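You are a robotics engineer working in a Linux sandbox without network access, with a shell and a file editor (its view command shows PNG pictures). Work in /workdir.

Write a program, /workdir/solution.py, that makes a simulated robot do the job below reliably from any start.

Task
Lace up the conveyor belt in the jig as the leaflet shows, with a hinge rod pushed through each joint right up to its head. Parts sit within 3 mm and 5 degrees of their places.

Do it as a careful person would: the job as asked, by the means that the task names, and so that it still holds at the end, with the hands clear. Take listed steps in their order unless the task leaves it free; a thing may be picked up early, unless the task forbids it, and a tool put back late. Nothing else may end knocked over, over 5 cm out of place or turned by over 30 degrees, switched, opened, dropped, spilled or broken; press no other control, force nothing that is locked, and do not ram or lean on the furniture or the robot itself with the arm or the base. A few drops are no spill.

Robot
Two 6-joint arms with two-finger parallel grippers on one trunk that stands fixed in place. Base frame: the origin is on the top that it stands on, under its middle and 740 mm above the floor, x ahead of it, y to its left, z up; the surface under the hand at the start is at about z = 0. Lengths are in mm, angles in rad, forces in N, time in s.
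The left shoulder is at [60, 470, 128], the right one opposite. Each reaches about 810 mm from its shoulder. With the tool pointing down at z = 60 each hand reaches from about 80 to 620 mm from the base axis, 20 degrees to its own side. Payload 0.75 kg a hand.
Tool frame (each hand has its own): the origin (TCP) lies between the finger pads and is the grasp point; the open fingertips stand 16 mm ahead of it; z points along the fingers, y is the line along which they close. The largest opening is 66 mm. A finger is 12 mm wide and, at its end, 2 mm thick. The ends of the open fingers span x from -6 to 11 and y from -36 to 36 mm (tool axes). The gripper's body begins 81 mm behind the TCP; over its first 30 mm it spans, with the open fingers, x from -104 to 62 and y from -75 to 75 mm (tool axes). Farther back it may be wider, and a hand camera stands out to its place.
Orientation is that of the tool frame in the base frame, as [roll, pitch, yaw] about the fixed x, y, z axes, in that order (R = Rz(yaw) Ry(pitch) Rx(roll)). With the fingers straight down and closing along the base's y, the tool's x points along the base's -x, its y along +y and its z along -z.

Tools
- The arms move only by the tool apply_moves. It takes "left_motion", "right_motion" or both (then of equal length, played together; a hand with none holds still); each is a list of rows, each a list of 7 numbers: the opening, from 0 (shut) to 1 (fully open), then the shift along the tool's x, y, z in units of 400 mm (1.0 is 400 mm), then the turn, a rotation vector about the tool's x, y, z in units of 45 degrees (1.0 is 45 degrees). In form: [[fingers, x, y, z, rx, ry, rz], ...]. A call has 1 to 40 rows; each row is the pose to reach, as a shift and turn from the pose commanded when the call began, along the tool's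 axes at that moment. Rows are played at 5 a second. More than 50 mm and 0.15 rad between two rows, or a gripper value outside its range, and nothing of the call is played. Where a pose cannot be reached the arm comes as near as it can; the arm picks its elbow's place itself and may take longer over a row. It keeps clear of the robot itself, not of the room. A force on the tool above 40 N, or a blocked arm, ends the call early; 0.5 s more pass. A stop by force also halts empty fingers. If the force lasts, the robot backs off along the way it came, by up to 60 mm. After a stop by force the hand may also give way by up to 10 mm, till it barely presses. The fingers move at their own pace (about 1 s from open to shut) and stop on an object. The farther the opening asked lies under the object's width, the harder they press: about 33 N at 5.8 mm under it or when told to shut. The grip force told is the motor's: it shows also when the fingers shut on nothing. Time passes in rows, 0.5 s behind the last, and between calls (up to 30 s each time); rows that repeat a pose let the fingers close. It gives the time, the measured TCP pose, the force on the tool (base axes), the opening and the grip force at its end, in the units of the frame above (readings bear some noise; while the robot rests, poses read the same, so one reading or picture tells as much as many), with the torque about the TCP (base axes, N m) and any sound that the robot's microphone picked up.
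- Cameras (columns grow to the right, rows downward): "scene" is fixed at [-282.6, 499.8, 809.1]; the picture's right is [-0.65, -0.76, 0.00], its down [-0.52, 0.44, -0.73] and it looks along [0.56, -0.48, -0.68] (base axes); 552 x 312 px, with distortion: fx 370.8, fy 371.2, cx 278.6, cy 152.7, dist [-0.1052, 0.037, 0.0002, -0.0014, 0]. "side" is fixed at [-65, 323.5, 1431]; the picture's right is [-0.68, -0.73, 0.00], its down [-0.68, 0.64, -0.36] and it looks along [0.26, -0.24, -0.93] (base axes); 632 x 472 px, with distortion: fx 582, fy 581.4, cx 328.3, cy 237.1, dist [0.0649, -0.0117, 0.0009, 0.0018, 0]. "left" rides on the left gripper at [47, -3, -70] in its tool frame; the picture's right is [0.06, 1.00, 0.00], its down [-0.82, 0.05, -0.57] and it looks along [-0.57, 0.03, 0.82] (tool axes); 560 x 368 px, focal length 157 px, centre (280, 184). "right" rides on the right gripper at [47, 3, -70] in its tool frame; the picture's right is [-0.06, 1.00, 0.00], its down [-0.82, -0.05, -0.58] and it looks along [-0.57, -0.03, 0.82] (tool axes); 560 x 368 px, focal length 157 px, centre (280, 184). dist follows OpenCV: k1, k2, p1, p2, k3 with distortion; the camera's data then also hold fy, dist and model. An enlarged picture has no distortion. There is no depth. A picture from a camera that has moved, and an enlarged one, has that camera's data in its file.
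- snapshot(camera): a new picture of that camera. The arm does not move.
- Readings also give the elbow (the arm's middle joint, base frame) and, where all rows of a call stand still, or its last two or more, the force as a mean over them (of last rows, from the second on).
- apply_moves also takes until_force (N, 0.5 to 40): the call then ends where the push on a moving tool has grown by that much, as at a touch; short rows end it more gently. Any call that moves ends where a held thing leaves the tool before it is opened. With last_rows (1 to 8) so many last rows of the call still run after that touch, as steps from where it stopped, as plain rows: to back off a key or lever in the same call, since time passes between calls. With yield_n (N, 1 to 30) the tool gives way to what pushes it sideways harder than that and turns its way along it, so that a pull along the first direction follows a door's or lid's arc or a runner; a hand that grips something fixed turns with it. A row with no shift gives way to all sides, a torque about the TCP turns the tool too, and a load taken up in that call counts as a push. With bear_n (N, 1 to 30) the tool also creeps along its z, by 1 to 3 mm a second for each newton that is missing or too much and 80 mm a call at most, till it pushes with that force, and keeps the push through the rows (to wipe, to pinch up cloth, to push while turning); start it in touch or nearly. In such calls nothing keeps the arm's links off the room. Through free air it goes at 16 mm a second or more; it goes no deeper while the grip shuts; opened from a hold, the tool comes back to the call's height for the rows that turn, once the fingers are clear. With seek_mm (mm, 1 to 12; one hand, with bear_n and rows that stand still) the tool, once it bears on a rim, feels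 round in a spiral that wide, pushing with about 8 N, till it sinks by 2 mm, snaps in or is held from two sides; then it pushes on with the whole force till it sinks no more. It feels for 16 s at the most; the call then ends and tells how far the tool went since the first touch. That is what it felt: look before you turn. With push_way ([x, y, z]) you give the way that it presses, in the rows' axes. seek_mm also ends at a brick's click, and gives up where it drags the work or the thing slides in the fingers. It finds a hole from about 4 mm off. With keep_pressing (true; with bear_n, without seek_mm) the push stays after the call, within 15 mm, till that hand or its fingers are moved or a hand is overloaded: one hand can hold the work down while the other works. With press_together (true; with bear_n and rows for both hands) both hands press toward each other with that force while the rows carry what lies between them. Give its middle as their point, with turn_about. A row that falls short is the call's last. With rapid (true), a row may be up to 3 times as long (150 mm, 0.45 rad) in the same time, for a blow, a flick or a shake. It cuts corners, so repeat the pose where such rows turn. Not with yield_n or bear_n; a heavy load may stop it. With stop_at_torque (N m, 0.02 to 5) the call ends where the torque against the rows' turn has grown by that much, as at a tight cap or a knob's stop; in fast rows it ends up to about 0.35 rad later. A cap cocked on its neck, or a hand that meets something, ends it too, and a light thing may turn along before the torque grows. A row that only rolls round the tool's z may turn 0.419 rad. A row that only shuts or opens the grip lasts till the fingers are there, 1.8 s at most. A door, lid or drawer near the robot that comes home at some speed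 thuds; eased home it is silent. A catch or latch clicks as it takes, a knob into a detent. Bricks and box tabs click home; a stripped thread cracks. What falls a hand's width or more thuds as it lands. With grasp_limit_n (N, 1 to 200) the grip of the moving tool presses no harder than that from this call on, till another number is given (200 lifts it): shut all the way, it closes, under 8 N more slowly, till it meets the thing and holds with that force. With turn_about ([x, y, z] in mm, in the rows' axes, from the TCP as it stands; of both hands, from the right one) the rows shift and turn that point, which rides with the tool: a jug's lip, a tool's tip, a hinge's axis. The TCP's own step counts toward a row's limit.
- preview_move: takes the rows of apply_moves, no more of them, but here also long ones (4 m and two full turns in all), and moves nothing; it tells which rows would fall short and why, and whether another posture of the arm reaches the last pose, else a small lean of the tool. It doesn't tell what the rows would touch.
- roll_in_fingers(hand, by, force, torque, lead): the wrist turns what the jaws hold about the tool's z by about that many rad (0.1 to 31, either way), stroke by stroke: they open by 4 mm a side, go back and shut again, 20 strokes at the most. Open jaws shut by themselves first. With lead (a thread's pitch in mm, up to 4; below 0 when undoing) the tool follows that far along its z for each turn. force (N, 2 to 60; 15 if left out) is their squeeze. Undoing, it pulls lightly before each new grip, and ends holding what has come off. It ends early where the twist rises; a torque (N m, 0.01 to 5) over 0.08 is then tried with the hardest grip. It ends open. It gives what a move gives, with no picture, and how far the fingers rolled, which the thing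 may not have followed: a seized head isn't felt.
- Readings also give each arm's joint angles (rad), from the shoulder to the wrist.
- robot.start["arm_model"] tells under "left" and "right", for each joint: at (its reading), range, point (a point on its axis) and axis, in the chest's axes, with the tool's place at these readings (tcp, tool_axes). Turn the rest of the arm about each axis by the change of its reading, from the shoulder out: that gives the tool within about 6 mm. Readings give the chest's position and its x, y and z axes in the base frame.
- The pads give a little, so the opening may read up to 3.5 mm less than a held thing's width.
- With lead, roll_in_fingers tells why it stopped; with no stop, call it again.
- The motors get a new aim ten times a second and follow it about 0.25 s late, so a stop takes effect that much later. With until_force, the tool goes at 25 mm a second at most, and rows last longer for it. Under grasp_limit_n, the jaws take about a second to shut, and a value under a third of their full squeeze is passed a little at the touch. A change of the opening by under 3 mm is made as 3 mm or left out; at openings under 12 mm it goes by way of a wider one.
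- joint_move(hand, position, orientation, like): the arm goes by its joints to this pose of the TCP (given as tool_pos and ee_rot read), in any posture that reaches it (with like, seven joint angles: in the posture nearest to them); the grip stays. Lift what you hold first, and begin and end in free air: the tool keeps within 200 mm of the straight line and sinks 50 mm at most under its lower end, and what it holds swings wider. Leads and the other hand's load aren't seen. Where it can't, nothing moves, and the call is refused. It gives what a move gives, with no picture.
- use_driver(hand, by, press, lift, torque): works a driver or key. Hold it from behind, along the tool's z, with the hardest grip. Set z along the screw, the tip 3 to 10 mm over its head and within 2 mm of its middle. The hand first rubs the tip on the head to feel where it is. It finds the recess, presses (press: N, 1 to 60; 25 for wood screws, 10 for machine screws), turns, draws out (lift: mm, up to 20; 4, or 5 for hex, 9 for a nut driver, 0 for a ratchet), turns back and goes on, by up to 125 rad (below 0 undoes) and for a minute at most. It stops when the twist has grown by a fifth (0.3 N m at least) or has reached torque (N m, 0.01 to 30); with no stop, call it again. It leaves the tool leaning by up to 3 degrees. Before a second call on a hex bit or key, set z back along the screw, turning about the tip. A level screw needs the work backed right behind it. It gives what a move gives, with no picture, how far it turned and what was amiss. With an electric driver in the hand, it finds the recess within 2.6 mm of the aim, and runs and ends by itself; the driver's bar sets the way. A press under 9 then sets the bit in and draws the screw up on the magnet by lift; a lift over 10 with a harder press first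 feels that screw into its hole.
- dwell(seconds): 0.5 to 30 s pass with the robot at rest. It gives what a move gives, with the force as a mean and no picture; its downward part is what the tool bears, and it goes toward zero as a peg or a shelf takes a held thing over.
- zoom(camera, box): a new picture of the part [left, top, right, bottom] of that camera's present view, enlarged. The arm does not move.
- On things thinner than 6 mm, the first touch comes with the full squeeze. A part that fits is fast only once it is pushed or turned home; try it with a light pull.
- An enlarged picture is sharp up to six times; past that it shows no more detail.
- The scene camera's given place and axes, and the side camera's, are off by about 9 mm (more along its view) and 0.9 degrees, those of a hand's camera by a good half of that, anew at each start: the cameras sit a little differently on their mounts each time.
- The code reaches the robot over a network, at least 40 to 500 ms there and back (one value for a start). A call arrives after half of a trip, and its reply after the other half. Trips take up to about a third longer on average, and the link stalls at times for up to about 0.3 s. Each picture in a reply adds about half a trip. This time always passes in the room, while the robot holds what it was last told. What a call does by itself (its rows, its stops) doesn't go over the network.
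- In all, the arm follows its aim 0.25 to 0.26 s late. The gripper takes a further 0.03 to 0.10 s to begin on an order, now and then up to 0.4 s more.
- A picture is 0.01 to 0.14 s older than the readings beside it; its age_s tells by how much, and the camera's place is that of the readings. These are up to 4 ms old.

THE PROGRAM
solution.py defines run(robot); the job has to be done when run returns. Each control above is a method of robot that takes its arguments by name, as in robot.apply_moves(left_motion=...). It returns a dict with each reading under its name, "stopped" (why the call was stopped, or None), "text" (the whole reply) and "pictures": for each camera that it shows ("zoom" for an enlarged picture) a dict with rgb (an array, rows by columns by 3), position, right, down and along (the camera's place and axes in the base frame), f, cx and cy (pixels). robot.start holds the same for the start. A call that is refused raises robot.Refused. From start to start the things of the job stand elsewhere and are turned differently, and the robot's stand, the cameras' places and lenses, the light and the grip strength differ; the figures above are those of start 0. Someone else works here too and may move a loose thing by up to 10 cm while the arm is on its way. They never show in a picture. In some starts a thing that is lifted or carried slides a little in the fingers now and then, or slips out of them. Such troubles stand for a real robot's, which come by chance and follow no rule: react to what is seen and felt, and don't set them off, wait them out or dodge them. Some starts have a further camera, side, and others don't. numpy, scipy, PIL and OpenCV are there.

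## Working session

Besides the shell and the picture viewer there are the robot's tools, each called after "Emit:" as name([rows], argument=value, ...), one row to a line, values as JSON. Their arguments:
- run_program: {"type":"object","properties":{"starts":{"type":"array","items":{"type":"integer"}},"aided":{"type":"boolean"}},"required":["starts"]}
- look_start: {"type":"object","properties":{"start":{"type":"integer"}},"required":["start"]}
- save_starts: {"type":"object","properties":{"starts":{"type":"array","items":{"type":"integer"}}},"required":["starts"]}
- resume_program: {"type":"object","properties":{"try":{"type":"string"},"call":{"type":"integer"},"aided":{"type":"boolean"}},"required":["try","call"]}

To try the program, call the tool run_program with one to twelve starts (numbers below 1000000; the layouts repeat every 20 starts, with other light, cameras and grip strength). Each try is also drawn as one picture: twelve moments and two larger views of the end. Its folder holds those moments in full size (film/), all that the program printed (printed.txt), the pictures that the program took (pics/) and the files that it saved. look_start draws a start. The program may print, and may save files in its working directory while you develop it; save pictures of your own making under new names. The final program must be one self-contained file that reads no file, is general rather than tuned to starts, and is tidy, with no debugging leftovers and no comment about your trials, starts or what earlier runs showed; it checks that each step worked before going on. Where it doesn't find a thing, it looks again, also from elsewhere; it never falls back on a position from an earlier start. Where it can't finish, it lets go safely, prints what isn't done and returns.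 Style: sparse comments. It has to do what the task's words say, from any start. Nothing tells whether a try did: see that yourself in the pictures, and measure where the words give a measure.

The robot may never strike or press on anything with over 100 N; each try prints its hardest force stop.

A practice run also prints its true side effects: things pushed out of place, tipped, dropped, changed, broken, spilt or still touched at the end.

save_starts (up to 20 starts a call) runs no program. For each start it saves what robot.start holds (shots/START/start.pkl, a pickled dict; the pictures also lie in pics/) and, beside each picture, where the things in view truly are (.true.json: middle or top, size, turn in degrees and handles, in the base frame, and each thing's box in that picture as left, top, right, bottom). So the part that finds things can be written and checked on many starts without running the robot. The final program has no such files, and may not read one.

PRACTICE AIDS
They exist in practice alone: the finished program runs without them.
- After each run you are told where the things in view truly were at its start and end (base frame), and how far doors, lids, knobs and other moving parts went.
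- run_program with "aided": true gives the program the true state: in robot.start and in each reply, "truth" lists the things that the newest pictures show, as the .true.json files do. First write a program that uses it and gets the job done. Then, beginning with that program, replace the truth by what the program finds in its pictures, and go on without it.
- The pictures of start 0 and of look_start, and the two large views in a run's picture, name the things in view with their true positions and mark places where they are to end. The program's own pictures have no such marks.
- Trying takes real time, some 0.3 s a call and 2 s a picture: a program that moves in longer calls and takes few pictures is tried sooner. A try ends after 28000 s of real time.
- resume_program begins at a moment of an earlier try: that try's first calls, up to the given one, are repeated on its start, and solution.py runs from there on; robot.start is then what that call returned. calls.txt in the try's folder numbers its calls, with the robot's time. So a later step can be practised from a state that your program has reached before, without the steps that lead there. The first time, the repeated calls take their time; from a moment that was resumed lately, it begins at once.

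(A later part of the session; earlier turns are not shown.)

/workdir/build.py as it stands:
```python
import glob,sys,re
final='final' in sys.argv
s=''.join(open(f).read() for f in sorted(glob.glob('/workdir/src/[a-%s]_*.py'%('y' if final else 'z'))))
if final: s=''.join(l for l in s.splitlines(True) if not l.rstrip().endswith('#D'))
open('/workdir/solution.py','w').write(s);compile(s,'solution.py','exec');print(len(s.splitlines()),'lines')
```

Emit:
run_program(starts=[110,111,112,113,114,115,116,117,118,119])

```text
start 110: the program ran to its end; ended at 835 s after 515 calls; force stops 0; side effects: none; picture: runs/032_start110/film.png
truly, at the start (base frame, mm): flight module middle [347.0, 328.0, 26.0], turned 20.0 degrees; hinge rod middle [247.0, -470.0, 25.0], turned 18.0 degrees; flat belt module middle [38.0, 119.0, 8.0], turned -158.0 degrees; hinge rod middle [282.0, -459.0, 25.0], turned -162.0 degrees; flat belt module middle [181.0, 142.0, 8.0], turned -92.0 degrees; hinge rod middle [315.0, -448.0, 25.0], turned -162.0 degrees; flight module middle [341.0, 180.0, 26.0], turned -89.0 degrees; hinge rod middle [348.0, -438.0, 25.0], turned -162.0 degrees; flat belt module middle [260.0, 157.0, 8.0], turned -91.0 degrees; hinge rod middle [382.0, -427.0, 25.0], turned -162.0 degrees; rod rack middle [315.0, -449.0, 13.0], turned -72.0 degrees; leaflet middle [489.0, -75.0, 133.0], turned -90.0 degrees; family tray lid middle [205.0, 745.0, 14.0], turned 0.0 degrees
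truly, at the end (base frame, mm): flight module middle [267.0, -44.0, 54.0], turned 90.0 degrees; hinge rod middle [249.0, -47.0, 35.0], turned 0.0 degrees; flat belt module middle [229.0, -44.0, 36.0], turned -90.0 degrees; hinge rod middle [286.0, -48.0, 36.0], turned 180.0 degrees; flat belt module middle [191.0, -44.0, 36.0], turned -91.0 degrees; hinge rod middle [135.0, -47.0, 35.0], turned 179.0 degrees; flight module middle [154.0, -44.0, 54.0], turned -91.0 degrees; hinge rod middle [211.0, -48.0, 35.0], turned 180.0 degrees; flat belt module middle [116.0, -44.0, 36.0], turned -90.0 degrees; hinge rod middle [173.0, -47.0, 35.0], turned 179.0 degrees; rod rack middle [312.0, -449.0, 13.0], turned -73.0 degrees; leaflet middle [489.0, -75.0, 133.0], turned -90.0 degrees; family tray lid middle [205.0, 745.0, 14.0], turned 0.0 degrees
Setback: the end of the belt cannot be made out
Setback: the end of the belt cannot be made out
Setback: the end of the belt cannot be made out
Setback: the end of the belt cannot be made out
Setback: the end of the belt cannot be made out
Setback: the end of the belt cannot be made out
Setback: the end of the belt cannot be made out
Setback: the end of the belt cannot be made out
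Setback: the end of the belt cannot be made out
Setback: the end of the belt cannot be made out
Setback: the end of the belt cannot be made out
The belt is laced.

start 111: the program ran to its end; ended at 745 s after 396 calls; force stops 0; side effects: none; picture: runs/032_start111/film.png
truly, at the start (base frame, mm): flight module middle [237.0, 354.0, 26.0], turned 158.0 degrees; hinge rod middle [169.0, -266.0, 25.0], turned -9.0 degrees; flat belt module middle [72.0, 180.0, 8.0], turned 179.0 degrees; hinge rod middle [205.0, -271.0, 25.0], turned 171.0 degrees; flat belt module middle [195.0, 193.0, 8.0], turned -93.0 degrees; hinge rod middle [240.0, -277.0, 25.0], turned 171.0 degrees; flight module middle [450.0, 230.0, 26.0], turned -47.0 degrees; hinge rod middle [275.0, -282.0, 25.0], turned 171.0 degrees; flat belt module middle [318.0, 165.0, 8.0], turned -86.0 degrees; hinge rod middle [309.0, -288.0, 25.0], turned 171.0 degrees; rod rack middle [239.0, -277.0, 13.0], turned -99.0 degrees; leaflet middle [519.0, -102.0, 133.0], turned -93.0 degrees
truly, at the end (base frame, mm): flight module middle [317.0, -44.0, 54.0], turned -90.0 degrees; hinge rod middle [186.0, -47.0, 35.0], turned 0.0 degrees; flat belt module middle [167.0, -44.0, 36.0], turned 90.0 degrees; hinge rod middle [223.0, -47.0, 35.0], turned -180.0 degrees; flat belt module middle [280.0, -44.0, 36.0], turned 90.0 degrees; hinge rod middle [261.0, -47.0, 35.0], turned 180.0 degrees; flight module middle [205.0, -44.0, 54.0], turned 90.0 degrees; hinge rod middle [299.0, -48.0, 35.0], turned -180.0 degrees; flat belt module middle [242.0, -44.0, 36.0], turned -90.0 degrees; hinge rod middle [336.0, -48.0, 36.0], turned 180.0 degrees; rod rack middle [236.0, -278.0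, 13.0], turned -100.0 degrees; leaflet middle [519.0, -102.0, 133.0], turned -93.0 degrees; family tray lid middle [255.0, 745.0, 14.0], turned 0.0 degrees
Setback: the part slipped out of the hand
The belt is laced.

start 112: the program ran to its end; ended at 801 s after 381 calls; force stops 0; side effects: none; picture: runs/032_start112/film.png
truly, at the start (base frame, mm): flight module middle [238.0, 381.0, 26.0], turned -41.0 degrees; hinge rod middle [247.0, -441.0, 25.0], turned -6.0 degrees; flat belt module middle [25.0, 192.0, 8.0], turned -157.0 degrees; hinge rod middle [284.0, -445.0, 25.0], turned 174.0 degrees; flat belt module middle [257.0, 185.0, 8.0], turned -96.0 degrees; hinge rod middle [318.0, -449.0, 25.0], turned 174.0 degrees; flight module middle [559.0, 216.0, 26.0], turned 142.0 degrees; hinge rod middle [353.0, -453.0, 25.0], turned 174.0 degrees; flat belt module middle [387.0, 183.0, 8.0], turned -83.0 degrees; hinge rod middle [388.0, -457.0, 25.0], turned 174.0 degrees; rod rack middle [318.0, -449.0, 13.0], turned -96.0 degrees; leaflet middle [573.0, -137.0, 133.0], turned -94.0 degrees; family tray lid middle [305.0, 745.0, 14.0], turned 0.0 degrees
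truly, at the end (base frame, mm): flight module middle [367.0, -44.0, 54.0], turned 90.0 degrees; hinge rod middle [235.0, -47.0, 35.0], turned -1.0 degrees; flat belt module middle [217.0, -44.0, 36.0], turned 89.0 degrees; hinge rod middle [273.0, -47.0, 35.0], turned 179.0 degrees; flat belt module middle [329.0, -44.0, 36.0], turned -91.0 degrees; hinge rod middle [310.0, -47.0, 35.0], turned 179.0 degrees; flight module middle [254.0, -44.0, 54.0], turned -91.0 degrees; hinge rod middle [348.0, -47.0, 35.0], turned 179.0 degrees; flat belt module middle [292.0, -44.0, 36.0], turned -91.0 degrees; hinge rod middle [386.0, -48.0, 36.0], turned 180.0 degrees; rod rack middle [313.0, -448.0, 13.0], turned -97.0 degrees; leaflet middle [573.0, -137.0, 133.0], turned -94.0 degrees; family tray lid middle [305.0, 745.0, 14.0], turned 0.0 degrees
Setback: the part slipped out of the hand
The belt is laced.

start 113: the program ran to its end; ended at 682 s after 356 calls; force stops 0; side effects: none; picture: runs/032_start113/film.png
truly, at the start (base frame, mm): flight module middle [527.0, 392.0, 26.0], turned -81.0 degrees; hinge rod middle [198.0, -225.0, 25.0], turned -14.0 degrees; flat belt module middle [86.0, 219.0, 8.0], turned 151.0 degrees; hinge rod middle [233.0, -234.0, 25.0], turned 166.0 degrees; flat belt module middle [271.0, 241.0, 8.0], turned -88.0 degrees; hinge rod middle [267.0, -243.0, 25.0], turned 166.0 degrees; flight module middle [300.0, 418.0, 26.0], turned 73.0 degrees; hinge rod middle [301.0, -252.0, 25.0], turned 166.0 degrees; flat belt module middle [394.0, 190.0, 8.0], turned 92.0 degrees; hinge rod middle [335.0, -260.0, 25.0], turned 166.0 degrees; rod rack middle [267.0, -243.0, 13.0], turned -104.0 degrees
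truly, at the end (base frame, mm): flight module middle [305.0, 6.0, 54.0], turned -90.0 degrees; hinge rod middle [286.0, 3.0, 35.0], turned 0.0 degrees; flat belt module middle [380.0, 6.0, 36.0], turned 90.0 degrees; hinge rod middle [324.0, 3.0, 35.0], turned -180.0 degrees; flat belt module middle [342.0, 6.0, 36.0], turned -90.0 degrees; hinge rod middle [361.0, 3.0, 35.0], turned -180.0 degrees; flight module middle [418.0, 6.0, 54.0], turned -90.0 degrees; hinge rod middle [399.0, 3.0, 35.0], turned -180.0 degrees; flat belt module middle [267.0, 6.0, 36.0], turned 90.0 degrees; hinge rod middle [436.0, 2.0, 36.0], turned -180.0 degrees; rod rack middle [265.0, -243.0, 13.0], turned -105.0 degrees
The belt is laced.

start 114: the program ran to its end; ended at 703 s after 393 calls; force stops 0; side effects: none; picture: runs/032_start114/film.png
truly, at the start (base frame, mm): flight module middle [241.0, 364.0, 26.0], turned 21.0 degrees; hinge rod middle [228.0, -395.0, 25.0], turned -31.0 degrees; flat belt module middle [135.0, 183.0, 8.0], turned -89.0 degrees; hinge rod middle [259.0, -413.0, 25.0], turned 149.0 degrees; flat belt module middle [220.0, 181.0, 8.0], turned -93.0 degrees; hinge rod middle [289.0, -431.0, 25.0], turned 149.0 degrees; flight module middle [498.0, 263.0, 26.0], turned 131.0 degrees; hinge rod middle [319.0, -449.0, 25.0], turned 149.0 degrees; flat belt module middle [319.0, 115.0, 8.0], turned -95.0 degrees; hinge rod middle [349.0, -467.0, 25.0], turned 149.0 degrees; rod rack middle [288.0, -431.0, 13.0], turned -121.0 degrees
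truly, at the end (base frame, mm): flight module middle [367.0, -44.0, 54.0], turned -90.0 degrees; hinge rod middle [236.0, -47.0, 35.0], turned -1.0 degrees; flat belt module middle [329.0, -44.0, 36.0], turned -91.0 degrees; hinge rod middle [273.0, -47.0, 35.0], turned 179.0 degrees; flat belt module middle [292.0, -44.0, 36.0], turned -91.0 degrees; hinge rod middle [311.0, -48.0, 35.0], turned 179.0 degrees; flight module middle [254.0, -44.0, 54.0], turned 89.0 degrees; hinge rod middle [348.0, -47.0, 35.0], turned 180.0 degrees; flat belt module middle [217.0, -44.0, 36.0], turned -91.0 degrees; hinge rod middle [386.0, -48.0, 36.0], turned 180.0 degrees; rod rack middle [283.0, -429.0, 13.0], turned -122.0 degrees; family tray lid middle [305.0, 745.0, 14.0], turned 0.0 degrees
Setback: the part slipped out of the hand
The belt is laced.

start 115: the program ran to its end; ended at 843 s after 427 calls; force stops 0; side effects: none; picture: runs/032_start115/film.png
truly, at the start (base frame, mm): flight module middle [276.0, 372.0, 26.0], turned 175.0 degrees; hinge rod middle [288.0, -291.0, 25.0], turned -35.0 degrees; flat belt module middle [118.0, 113.0, 8.0], turned -5.0 degrees; hinge rod middle [318.0, -312.0, 25.0], turned 145.0 degrees; flat belt module middle [267.0, 138.0, 8.0], turned -84.0 degrees; hinge rod middle [347.0, -332.0, 25.0], turned 145.0 degrees; flight module middle [408.0, 346.0, 26.0], turned 94.0 degrees; hinge rod middle [375.0, -352.0, 25.0], turned 145.0 degrees; flat belt module middle [351.0, 152.0, 8.0], turned -92.0 degrees; hinge rod middle [404.0, -373.0, 25.0], turned 145.0 degrees; rod rack middle [346.0, -332.0, 13.0], turned -125.0 degrees; family tray lid middle [305.0, 745.0, 14.0], turned 0.0 degrees
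truly, at the end (base frame, mm): flight module middle [254.0, -44.0, 54.0], turned -91.0 degrees; hinge rod middle [310.0, -47.0, 35.0], turned -1.0 degrees; flat belt module middle [329.0, -44.0, 36.0], turned 89.0 degrees; hinge rod middle [273.0, -47.0, 35.0], turned 179.0 degrees; flat belt module middle [292.0, -44.0, 36.0], turned -91.0 degrees; hinge rod middle [235.0, -47.0, 35.0], turned 179.0 degrees; flight module middle [367.0, -44.0, 54.0], turned -91.0 degrees; hinge rod middle [386.0, -48.0, 36.0], turned 180.0 degrees; flat belt module middle [217.0, -45.0, 36.0], turned -91.0 degrees; hinge rod middle [348.0, -47.0, 35.0], turned 180.0 degrees; rod rack middle [345.0, -332.0, 13.0], turned -126.0 degrees; family tray lid middle [305.0, 745.0, 14.0], turned 0.0 degrees
Setback: the part is no longer where it was
Setback: the part slipped out of the hand
Setback: the part slipped out of the hand
The belt is laced.

start 116: the program ran to its end; ended at 697 s after 364 calls; force stops 0; side effects: none; picture: runs/032_start116/film.png
truly, at the start (base frame, mm): flight module middle [295.0, 365.0, 26.0], turned 80.0 degrees; hinge rod middle [208.0, -402.0, 25.0], turned 28.0 degrees; flat belt module middle [115.0, 175.0, 8.0], turned 36.0 degrees; hinge rod middle [240.0, -384.0, 25.0], turned -152.0 degrees; flat belt module middle [269.0, 173.0, 8.0], turned -88.0 degrees; hinge rod middle [271.0, -368.0, 25.0], turned -152.0 degrees; flight module middle [493.0, 259.0, 26.0], turned 134.0 degrees; hinge rod middle [302.0, -351.0, 25.0], turned -152.0 degrees; flat belt module middle [363.0, 118.0, 8.0], turned -94.0 degrees; hinge rod middle [333.0, -335.0, 25.0], turned -152.0 degrees; rod rack middle [271.0, -369.0,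 13.0], turned -62.0 degrees; leaflet middle [582.0, -89.0, 133.0], turned -90.0 degrees
truly, at the end (base frame, mm): flight module middle [367.0, -44.0, 54.0], turned -90.0 degrees; hinge rod middle [234.0, -47.0, 35.0], turned 0.0 degrees; flat belt module middle [329.0, -44.0, 36.0], turned 90.0 degrees; hinge rod middle [272.0, -48.0, 35.0], turned -180.0 degrees; flat belt module middle [291.0, -44.0, 36.0], turned -90.0 degrees; hinge rod middle [310.0, -47.0, 35.0], turned -180.0 degrees; flight module middle [253.0, -44.0, 54.0], turned -90.0 degrees; hinge rod middle [348.0, -47.0, 35.0], turned -180.0 degrees; flat belt module middle [215.0, -44.0, 36.0], turned -90.0 degrees; hinge rod middle [386.0, -48.0, 36.0], turned 180.0 degrees; rod rack middle [270.0, -368.0, 13.0], turned -61.0 degrees; family tray lid middle [305.0, 745.0, 14.0], turned 0.0 degrees; leaflet middle [582.0, -89.0, 133.0], turned -90.0 degrees
The belt is laced.

start 117: the program ran to its end; ended at 676 s after 364 calls; force stops 0; side effects: none; picture: runs/032_start117/film.png
truly, at the start (base frame, mm): flight module middle [208.0, 374.0, 26.0], turned -161.0 degrees; hinge rod middle [308.0, -260.0, 25.0], turned 8.0 degrees; flat belt module middle [98.0, 131.0, 8.0], turned 159.0 degrees; hinge rod middle [344.0, -255.0, 25.0], turned -172.0 degrees; flat belt module middle [288.0, 228.0, 8.0], turned -62.0 degrees; hinge rod middle [379.0, -250.0, 25.0], turned -172.0 degrees; flight module middle [614.0, 245.0, 26.0], turned -2.0 degrees; hinge rod middle [413.0, -245.0, 25.0], turned -172.0 degrees; flat belt module middle [398.0, 160.0, 8.0], turned -89.0 degrees; hinge rod middle [448.0, -240.0, 25.0], turned -172.0 degrees; rod rack middle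 [378.0, -251.0, 13.0], turned -82.0 degrees
truly, at the end (base frame, mm): flight module middle [417.0, 6.0, 54.0], turned 89.0 degrees; hinge rod middle [359.0, 3.0, 35.0], turned -1.0 degrees; flat belt module middle [378.0, 6.0, 36.0], turned -91.0 degrees; hinge rod middle [322.0, 3.0, 35.0], turned 179.0 degrees; flat belt module middle [341.0, 6.0, 36.0], turned -91.0 degrees; hinge rod middle [285.0, 3.0, 35.0], turned 179.0 degrees; flight module middle [303.0, 6.0, 54.0], turned 89.0 degrees; hinge rod middle [397.0, 2.0, 35.0], turned 179.0 degrees; flat belt module middle [266.0, 6.0, 36.0], turned -91.0 degrees; hinge rod middle [436.0, 2.0, 36.0], turned 180.0 degrees; rod rack middle [373.0, -252.0, 13.0], turned -82.0 degrees
The belt is laced.

start 118: the program ran to its end; ended at 656 s after 373 calls; force stops 0; side effects: none; picture: runs/032_start118/film.png
truly, at the start (base frame, mm): flight module middle [243.0, 332.0, 26.0], turned 154.0 degrees; hinge rod middle [187.0, -353.0, 25.0], turned 14.0 degrees; flat belt module middle [139.0, 96.0, 8.0], turned -135.0 degrees; hinge rod middle [222.0, -344.0, 25.0], turned -166.0 degrees; flat belt module middle [276.0, 156.0, 8.0], turned -90.0 degrees; hinge rod middle [256.0, -335.0, 25.0], turned -166.0 degrees; flight module middle [455.0, 302.0, 26.0], turned 15.0 degrees; hinge rod middle [290.0, -327.0, 25.0], turned -166.0 degrees; flat belt module middle [367.0, 157.0, 8.0], turned 73.0 degrees; hinge rod middle [324.0, -319.0, 25.0], turned -166.0 degrees; rod rack middle [255.0, -336.0, 13.0], turned -76.0 degrees
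truly, at the end (base frame, mm): flight module middle [367.0, -44.0, 54.0], turned -90.0 degrees; hinge rod middle [233.0, -47.0, 35.0], turned 0.0 degrees; flat belt module middle [329.0, -44.0, 36.0], turned -90.0 degrees; hinge rod middle [272.0, -47.0, 35.0], turned 180.0 degrees; flat belt module middle [291.0, -44.0, 36.0], turned -90.0 degrees; hinge rod middle [310.0, -47.0, 35.0], turned 180.0 degrees; flight module middle [252.0, -44.0, 54.0], turned 90.0 degrees; hinge rod middle [348.0, -47.0, 35.0], turned 180.0 degrees; flat belt module middle [214.0, -44.0, 36.0], turned 90.0 degrees; hinge rod middle [386.0, -48.0, 36.0], turned 180.0 degrees; rod rack middle [252.0, -337.0, 13.0], turned -76.0 degrees; family tray lid middle [305.0, 745.0, 14.0], turned 0.0 degrees
The belt is laced.

start 119: the program ran to its end; ended at 688 s after 408 calls; force stops 0; side effects: none; picture: runs/032_start119/film.png
truly, at the start (base frame, mm): flight module middle [224.0, 328.0, 26.0], turned 163.0 degrees; hinge rod middle [288.0, -353.0, 25.0], turned 38.0 degrees; flat belt module middle [126.0, 110.0, 8.0], turned 36.0 degrees; hinge rod middle [317.0, -330.0, 25.0], turned -142.0 degrees; flat belt module middle [263.0, 174.0, 8.0], turned -89.0 degrees; hinge rod middle [344.0, -309.0, 25.0], turned -142.0 degrees; flight module middle [557.0, 218.0, 26.0], turned 7.0 degrees; hinge rod middle [372.0, -287.0, 25.0], turned -142.0 degrees; flat belt module middle [379.0, 143.0, 8.0], turned -107.0 degrees; hinge rod middle [400.0, -266.0, 25.0], turned -142.0 degrees; rod rack middle [344.0, -310.0, 13.0], turned -52.0 degrees
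truly, at the end (base frame, mm): flight module middle [367.0, -44.0, 54.0], turned -90.0 degrees; hinge rod middle [235.0, -47.0, 35.0], turned -1.0 degrees; flat belt module middle [330.0, -44.0, 36.0], turned 90.0 degrees; hinge rod middle [310.0, -47.0, 35.0], turned 180.0 degrees; flat belt module middle [291.0, -44.0, 36.0], turned -91.0 degrees; hinge rod middle [348.0, -47.0, 35.0], turned 0.0 degrees; flight module middle [254.0, -44.0, 54.0], turned 89.0 degrees; hinge rod middle [386.0, -48.0, 36.0], turned 0.0 degrees; flat belt module middle [216.0, -44.0, 36.0], turned -91.0 degrees; hinge rod middle [272.0, -47.0, 35.0], turned 179.0 degrees; rod rack middle [337.0, -314.0, 13.0], turned -54.0 degrees; family tray lid middle [305.0, 745.0, 14.0], turned 0.0 degrees
Setback: the part is no longer where it was
Setback: the rod lies the other way round
The belt is laced.
```

View /workdir/runs/031_start109/film.png

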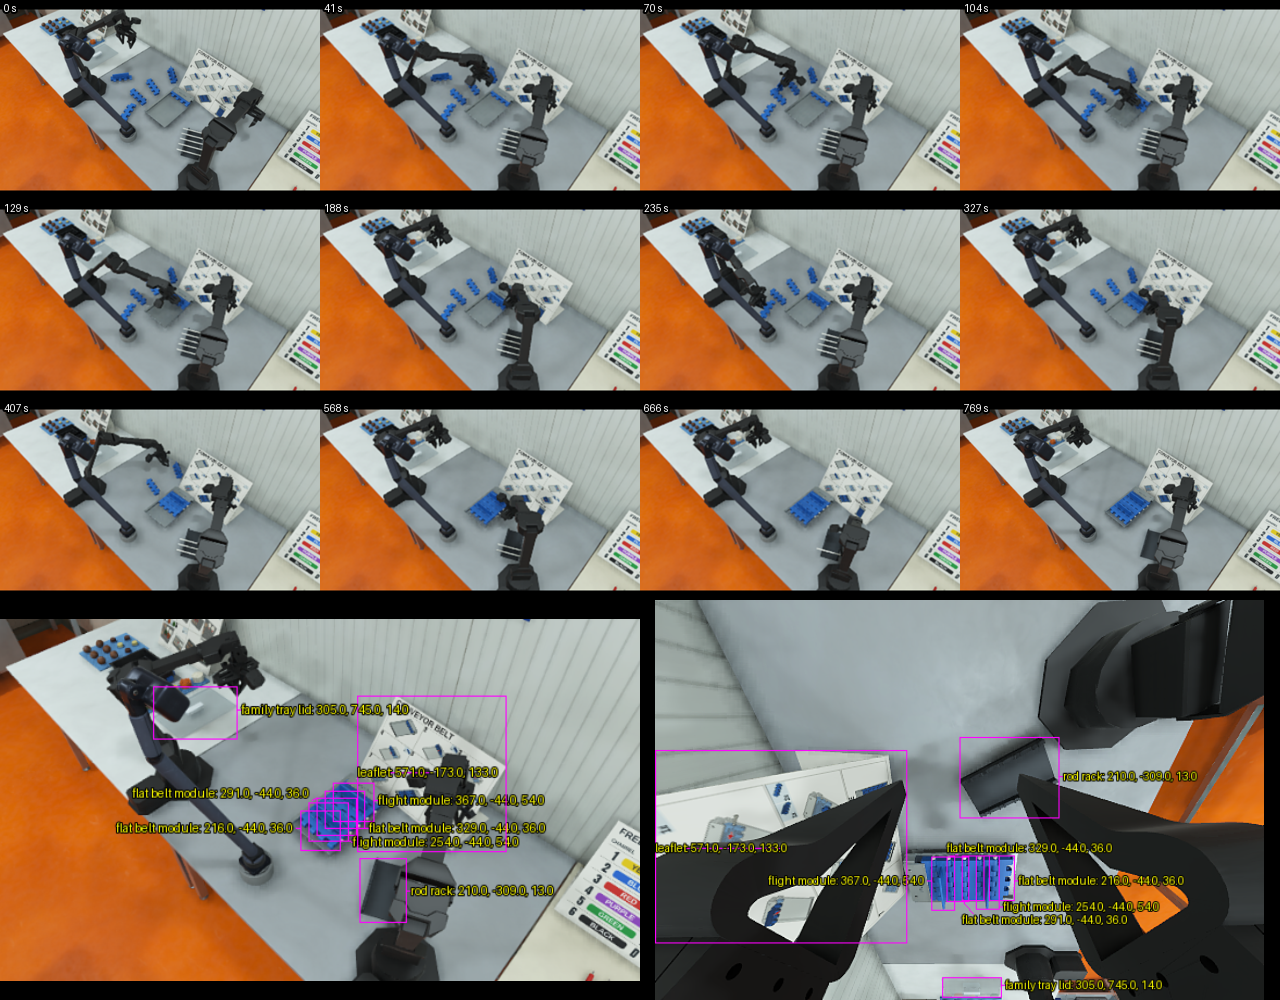

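```bash
cd /workdir && cp solution.py final_v1.py && python build.py
```

```text
1627 lines
```

Emit:
run_program(starts=[110,119,109])

```text
start 110: the program ran to its end; ended at 667 s after 416 calls; force stops 0; side effects: none; picture: runs/033_start110/film.png
truly, at the start (base frame, mm): flight module middle [347.0, 328.0, 26.0], turned 20.0 degrees; hinge rod middle [247.0, -470.0, 25.0], turned 18.0 degrees; flat belt module middle [38.0, 119.0, 8.0], turned -158.0 degrees; hinge rod middle [282.0, -459.0, 25.0], turned -162.0 degrees; flat belt module middle [181.0, 142.0, 8.0], turned -92.0 degrees; hinge rod middle [315.0, -448.0, 25.0], turned -162.0 degrees; flight module middle [341.0, 180.0, 26.0], turned -89.0 degrees; hinge rod middle [348.0, -438.0, 25.0], turned -162.0 degrees; flat belt module middle [260.0, 157.0, 8.0], turned -91.0 degrees; hinge rod middle [382.0, -427.0, 25.0], turned -162.0 degrees; rod rack middle [315.0, -449.0, 13.0], turned -72.0 degrees; leaflet middle [489.0, -75.0, 133.0], turned -90.0 degrees; family tray lid middle [205.0, 745.0, 14.0], turned 0.0 degrees
truly, at the end (base frame, mm): flight module middle [267.0, -44.0, 54.0], turned 90.0 degrees; hinge rod middle [247.0, -470.0, 25.0], turned 18.0 degrees; flat belt module middle [229.0, -44.0, 36.0], turned -90.0 degrees; hinge rod middle [286.0, -48.0, 36.0], turned 180.0 degrees; flat belt module middle [192.0, -44.0, 36.0], turned -90.0 degrees; hinge rod middle [248.0, -47.0, 35.0], turned 180.0 degrees; flight module middle [153.0, -44.0, 54.0], turned -90.0 degrees; hinge rod middle [348.0, -438.0, 25.0], turned -162.0 degrees; flat belt module middle [251.0, 195.0, 8.0], turned -91.0 degrees; hinge rod middle [382.0, -427.0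, 25.0], turned -162.0 degrees; rod rack middle [314.0, -449.0, 13.0], turned -72.0 degrees; leaflet middle [489.0, -75.0, 133.0], turned -90.0 degrees; family tray lid middle [205.0, 745.0, 14.0], turned 0.0 degrees
Setback: the part is no longer where it was
Setback: the end of the belt cannot be made out
Setback: the end of the belt cannot be made out
Setback: the end of the belt cannot be made out
Setback: the end of the belt cannot be made out
Setback: the end of the belt cannot be made out
Setback: the end of the belt cannot be made out
Setback: the end of the belt cannot be made out
Setback: the end of the belt cannot be made out
Setback: the end of the belt cannot be made out
Setback: the end of the belt cannot be made out
Setback: the end of the belt cannot be made out
Setback: the end of the belt cannot be made out
Setback: the end of the belt cannot be made out
Setback: the end of the belt cannot be made out
Not done: module 4, module 5, rod 3, rod 4, rod 5, the last check

start 119: the program ran to its end; ended at 625 s after 387 calls; force stops 0; side effects: none; picture: runs/033_start119/film.png
truly, at the start (base frame, mm): flight module middle [224.0, 328.0, 26.0], turned 163.0 degrees; hinge rod middle [288.0, -353.0, 25.0], turned 38.0 degrees; flat belt module middle [126.0, 110.0, 8.0], turned 36.0 degrees; hinge rod middle [317.0, -330.0, 25.0], turned -142.0 degrees; flat belt module middle [263.0, 174.0, 8.0], turned -89.0 degrees; hinge rod middle [344.0, -309.0, 25.0], turned -142.0 degrees; flight module middle [557.0, 218.0, 26.0], turned 7.0 degrees; hinge rod middle [372.0, -287.0, 25.0], turned -142.0 degrees; flat belt module middle [379.0, 143.0, 8.0], turned -107.0 degrees; hinge rod middle [400.0, -266.0, 25.0], turned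 -142.0 degrees; rod rack middle [344.0, -310.0, 13.0], turned -52.0 degrees
truly, at the end (base frame, mm): flight module middle [367.0, -44.0, 54.0], turned 89.0 degrees; hinge rod middle [234.0, -47.0, 35.0], turned -1.0 degrees; flat belt module middle [329.0, -44.0, 36.0], turned 89.0 degrees; hinge rod middle [311.0, -47.0, 35.0], turned 179.0 degrees; flat belt module middle [292.0, -44.0, 36.0], turned -91.0 degrees; hinge rod middle [348.0, -47.0, 35.0], turned -1.0 degrees; flight module middle [254.0, -44.0, 54.0], turned 89.0 degrees; hinge rod middle [386.0, -48.0, 36.0], turned 0.0 degrees; flat belt module middle [216.0, -44.0, 36.0], turned -91.0 degrees; hinge rod middle [273.0, -47.0, 35.0], turned 180.0 degrees; rod rack middle [339.0, -313.0, 13.0], turned -53.0 degrees; family tray lid middle [305.0, 745.0, 14.0], turned 0.0 degrees
Setback: the part is no longer where it was
Setback: the rod lies the other way round
The belt is laced.

start 109: the program ran to its end; ended at 692 s after 369 calls; force stops 0; side effects: none; picture: runs/033_start109/film.png
truly, at the start (base frame, mm): flight module middle [272.0, 400.0, 26.0], turned 144.0 degrees; hinge rod middle [153.0, -338.0, 25.0], turned 26.0 degrees; flat belt module middle [99.0, 128.0, 8.0], turned -158.0 degrees; hinge rod middle [185.0, -322.0, 25.0], turned -154.0 degrees; flat belt module middle [237.0, 179.0, 8.0], turned -94.0 degrees; hinge rod middle [217.0, -306.0, 25.0], turned -154.0 degrees; flight module middle [548.0, 154.0, 26.0], turned 55.0 degrees; hinge rod middle [248.0, -290.0, 25.0], turned -154.0 degrees; flat belt module middle [370.0, 174.0, 8.0], turned -107.0 degrees; hinge rod middle [279.0, -275.0, 25.0], turned -154.0 degrees; rod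 rack middle [216.0, -307.0, 13.0], turned -64.0 degrees; leaflet middle [571.0, -173.0, 133.0], turned -96.0 degrees
truly, at the end (base frame, mm): flight module middle [367.0, -45.0, 54.0], turned -90.0 degrees; hinge rod middle [235.0, -47.0, 35.0], turned -1.0 degrees; flat belt module middle [329.0, -44.0, 36.0], turned -91.0 degrees; hinge rod middle [273.0, -47.0, 35.0], turned 179.0 degrees; flat belt module middle [292.0, -44.0, 36.0], turned -91.0 degrees; hinge rod middle [310.0, -47.0, 35.0], turned 179.0 degrees; flight module middle [254.0, -44.0, 54.0], turned 89.0 degrees; hinge rod middle [348.0, -48.0, 35.0], turned 180.0 degrees; flat belt module middle [217.0, -44.0, 36.0], turned -91.0 degrees; hinge rod middle [386.0, -48.0, 36.0], turned 180.0 degrees; rod rack middle [212.0, -308.0, 13.0], turned -64.0 degrees; leaflet middle [571.0, -173.0, 133.0], turned -96.0 degrees; family tray lid middle [305.0, 745.0, 14.0], turned 0.0 degrees
The belt is laced.
```

```bash
cd /workdir; ls; ls runs | tail -30; cat runs/033_start110/log.txt | cut -c1-220 | tail -120
```

```text
build.py
dev
e1.py
e10.py
e2.py
e3.py
e4.py
e5.py
e6.py
e7.py
e8.py
e9.py
exp.py
final_v1.py
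lib0.py
mont.py
pics
runs
shots
sm.sh
solution.py
src
src_bak1
src_bak2
src_bak3
src_bak4
src_bak5
start0
030_start88
030_start89
030_start90
030_start91
030_start92
030_start93
030_start94
031_start100
031_start101
031_start102
031_start103
031_start104
031_start105
031_start106
031_start107
031_start108
031_start109
032_start110
032_start111
032_start112
032_start113
032_start114
032_start115
032_start116
032_start117
032_start118
032_start119
033_start109
033_start110
033_start119
hold 0.82 n 327 [ 0.1  1.3 -0.2  0.2  0.1  0. ] w 17.3
  [106] call 310 l
route [-10.6 -11.3 -11.1 -11.1 -10.3 -10.2 -10.2 -12.6 -12.7 -12.7]
hold 0.81 n 323 [ 0.  0. -0. -0.  0. -0.] w 17.3
  [107] call 313 l
hover [-28.2  -4.5  27.1  -0.    0.2  -0.1]
hold 0.73 n 279 [-0.  0. -0. -0. -0. -0.] w 17.3
  [108] call 315 l
hold 0.72 n 275 [-0. -0.  0.  0. -0. -0.] w 17.3
  [109] call 317 l
SETBACK advance (7,) the end of the belt cannot be made out 
hold 0.82 n 326 [ 0.  -0.  -0.  -0.   0.1  0. ] w 17.3
  [110] call 319 l flight4:0.85/67/s0.4
route [1.9]
hold 0.81 n 322 [ 0.  0. -0. -0. -0. -0.] w 17.3
  [111] call 321 l
hover [-28.5  -2.8  23.8  -0.    0.3   0.1]
hold 0.79 n 311 [ 0. -0.  0. -0. -0.  0.] w 17.3
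  [112] call 323 l
hold 0.73 n 276 [-0.  0.  0. -0. -0. -0.] w 17.3
  [113] call 325 l
SETBACK advance (7,) the end of the belt cannot be made out 
hold 0.82 n 331 [ 0.  -0.  -0.  -0.   0.1  0. ] w 17.3
  [114] call 327 l flight4:0.81/46/s0.1
route [1.3]
hold 0.83 n 329 [-0. -0. -0. -0. -0. -0.] w 17.3
  [115] call 329 l
hover [-28.1  -5.1  34.7  -0.8   0.    0.1]
hold 0.76 n 296 [ 0.  0. -0.  0. -0.  0.] w 17.3
  [116] call 331 l
hold 0.74 n 282 [-0. -0.  0. -0.  0. -0.] w 17.3
  [117] call 333 l
SETBACK advance (7,) the end of the belt cannot be made out 
aside 0.0 [251. 197.  -0.   0.   0.  -2.]
route [-13.2 -13.6 -14.1 -13.6 -15.  -15.4 -15.  -12.5 -11.8 -12.5]
  [118] call 336 l
route [17.5]
  [119] call 342 l flight4:0.97/107/s0.3 flat3:1.00/25/s0.4
joint 3 [ 0.6 -0.4  0.1]
joint 4 [-0.8  0.  -0.1]
grip left [251. 197.  -0.   0.   0.  -2.] [-28.5, 0] cost 25
route [17.]
  [120] call 344 l flat:0.95/273/s0.4
  [121] call 346 l flat:0.91/344/s0.4
  [122] call 349 l flat:0.83/322/s0.7
pick err [-0.6 -0.9 -0.6] [252.  196.1  -0.   -0.    0.   -2.2]
width 17.3
hold 0.83 n 326 [-0.2  0.   0.1  0.2  0.1  0.4] w 17.3
  [123] call 352 l
route [-10.  -11.7 -11.5 -11.5 -10.3 -10.2 -10.2 -11.5 -11.5 -11.5]
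hold 0.80 n 315 [ 0.  -0.   0.  -0.1 -0.  -0. ] w 17.3
  [124] call 354 l
hover [-28.8  -3.4  27.    0.3  -0.    0.2]
hold 0.74 n 280 [-0.  0.  0. -0.  0. -0.] w 17.3
  [125] call 356 l
hold 0.73 n 276 [ 0.  -0.  -0.  -0.1 -0.  -0. ] w 17.3
  [126] call 358 l
SETBACK advance (7,) the end of the belt cannot be made out 
hold 0.84 n 332 [ 0.   0.  -0.1  0.  -0.   0. ] w 17.3
  [127] call 360 l flight4:0.85/30/s0.3
route [0.6]
hold 0.82 n 320 [ 0.  -0.  -0.   0.  -0.1 -0. ] w 17.3
  [128] call 362 l
hover [-28.2  -4.9  31.2  -0.6   0.2  -0.2]
hold 0.79 n 309 [-0.  0. -0. -0.  0.  0.] w 17.3
  [129] call 364 l
hold 0.75 n 282 [-0.  -0.   0.  -0.   0.1  0. ] w 17.3
  [130] call 366 l
SETBACK advance (7,) the end of the belt cannot be made out 
hold 0.84 n 332 [ 0. -0. -0.  0. -0.  0.] w 17.3
  [131] call 368 l flight4:0.80/36/s0.7
route [1.]
hold 0.81 n 318 [ 0.  -0.  -0.   0.  -0.1 -0. ] w 17.3
  [132] call 370 l
hover [-27.1  -4.5  33.9  -0.8   0.1   0.1]
hold 0.77 n 295 [-0.   0.  -0.  -0.   0.1  0. ] w 17.3
  [133] call 372 l
hold 0.74 n 277 [-0.  -0.   0.1 -0.   0.   0. ] w 17.3
  [134] call 374 l
SETBACK advance (7,) the end of the belt cannot be made out 
aside 0.0 [252. 196.   0.   0.   0.  -2.]
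route [-13.1 -14.1 -14.6 -14.1 -15.6 -16.  -15.6 -11.1 -11.  -11.1]
  [135] call 377 l
route [17.5]
  [136] call 383 l flight4:0.96/104/s0.3 flat3:1.00/25/s0.4
joint 3 [ 0.6 -0.4  0.2]
joint 4 [-0.5 -0.  -0.1]
grip left [252. 196.   0.   0.   0.  -2.] [-28.5, 0] cost 24
route [17.3]
  [137] call 385 l flat:0.95/272/s0.4
  [138] call 387 l flat:0.94/347/s0.5
  [139] call 390 l flat:0.82/321/s0.4
pick err [ 1.  -0.4 -2.2] [253.  194.9  -0.   -0.    0.   -2.5]
width 17.3
hold 0.81 n 325 [0.3 1.7 0.  0.1 0.1 0. ] w 17.3
  [140] call 393 l
route [-11.5 -10.2 -10.7 -10.6 -11.1 -11.4 -11.4 -12.1 -12.8 -12.8]
hold 0.79 n 315 [ 0.  0. -0. -0. -0.  0.] w 17.3
  [141] call 396 l
hover [-28.5  -2.8  26.    0.5  -0.1   0.1]
hold 0.74 n 279 [-0.  0.  0. -0.  0. -0.] w 17.3
  [142] call 398 l
hold 0.73 n 283 [-0. -0. -0.  0. -0. -0.] w 17.3
  [143] call 400 l
SETBACK advance (7,) the end of the belt cannot be made out 
hold 0.79 n 318 [ 0. -0.  0. -0.  0.  0.] w 17.3
  [144] call 402 l
route [0.5]
hold 0.79 n 317 [ 0.  -0.  -0.   0.  -0.1 -0. ] w 17.3
  [145] call 404 l
hover [-27.2  -4.   32.3  -0.1  -0.2   0. ]
hold 0.78 n 308 [-0.  0. -0. -0. -0. -0.] w 17.3
  [146] call 406 l
hold 0.72 n 269 [ 0.  -0.   0.  -0.1 -0.2 -0. ] w 17.3
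  [147] call 408 l
SETBACK advance (7,) the end of the belt cannot be made out 
aside 0.0 [253. 195.   0.   0.   0.  -3.]
route [-12.9 -13.8 -14.3 -13.8 -15.2 -15.5 -15.2 -12.  -11.2 -11.9]
  [148] call 411 l
route [40.3]
```

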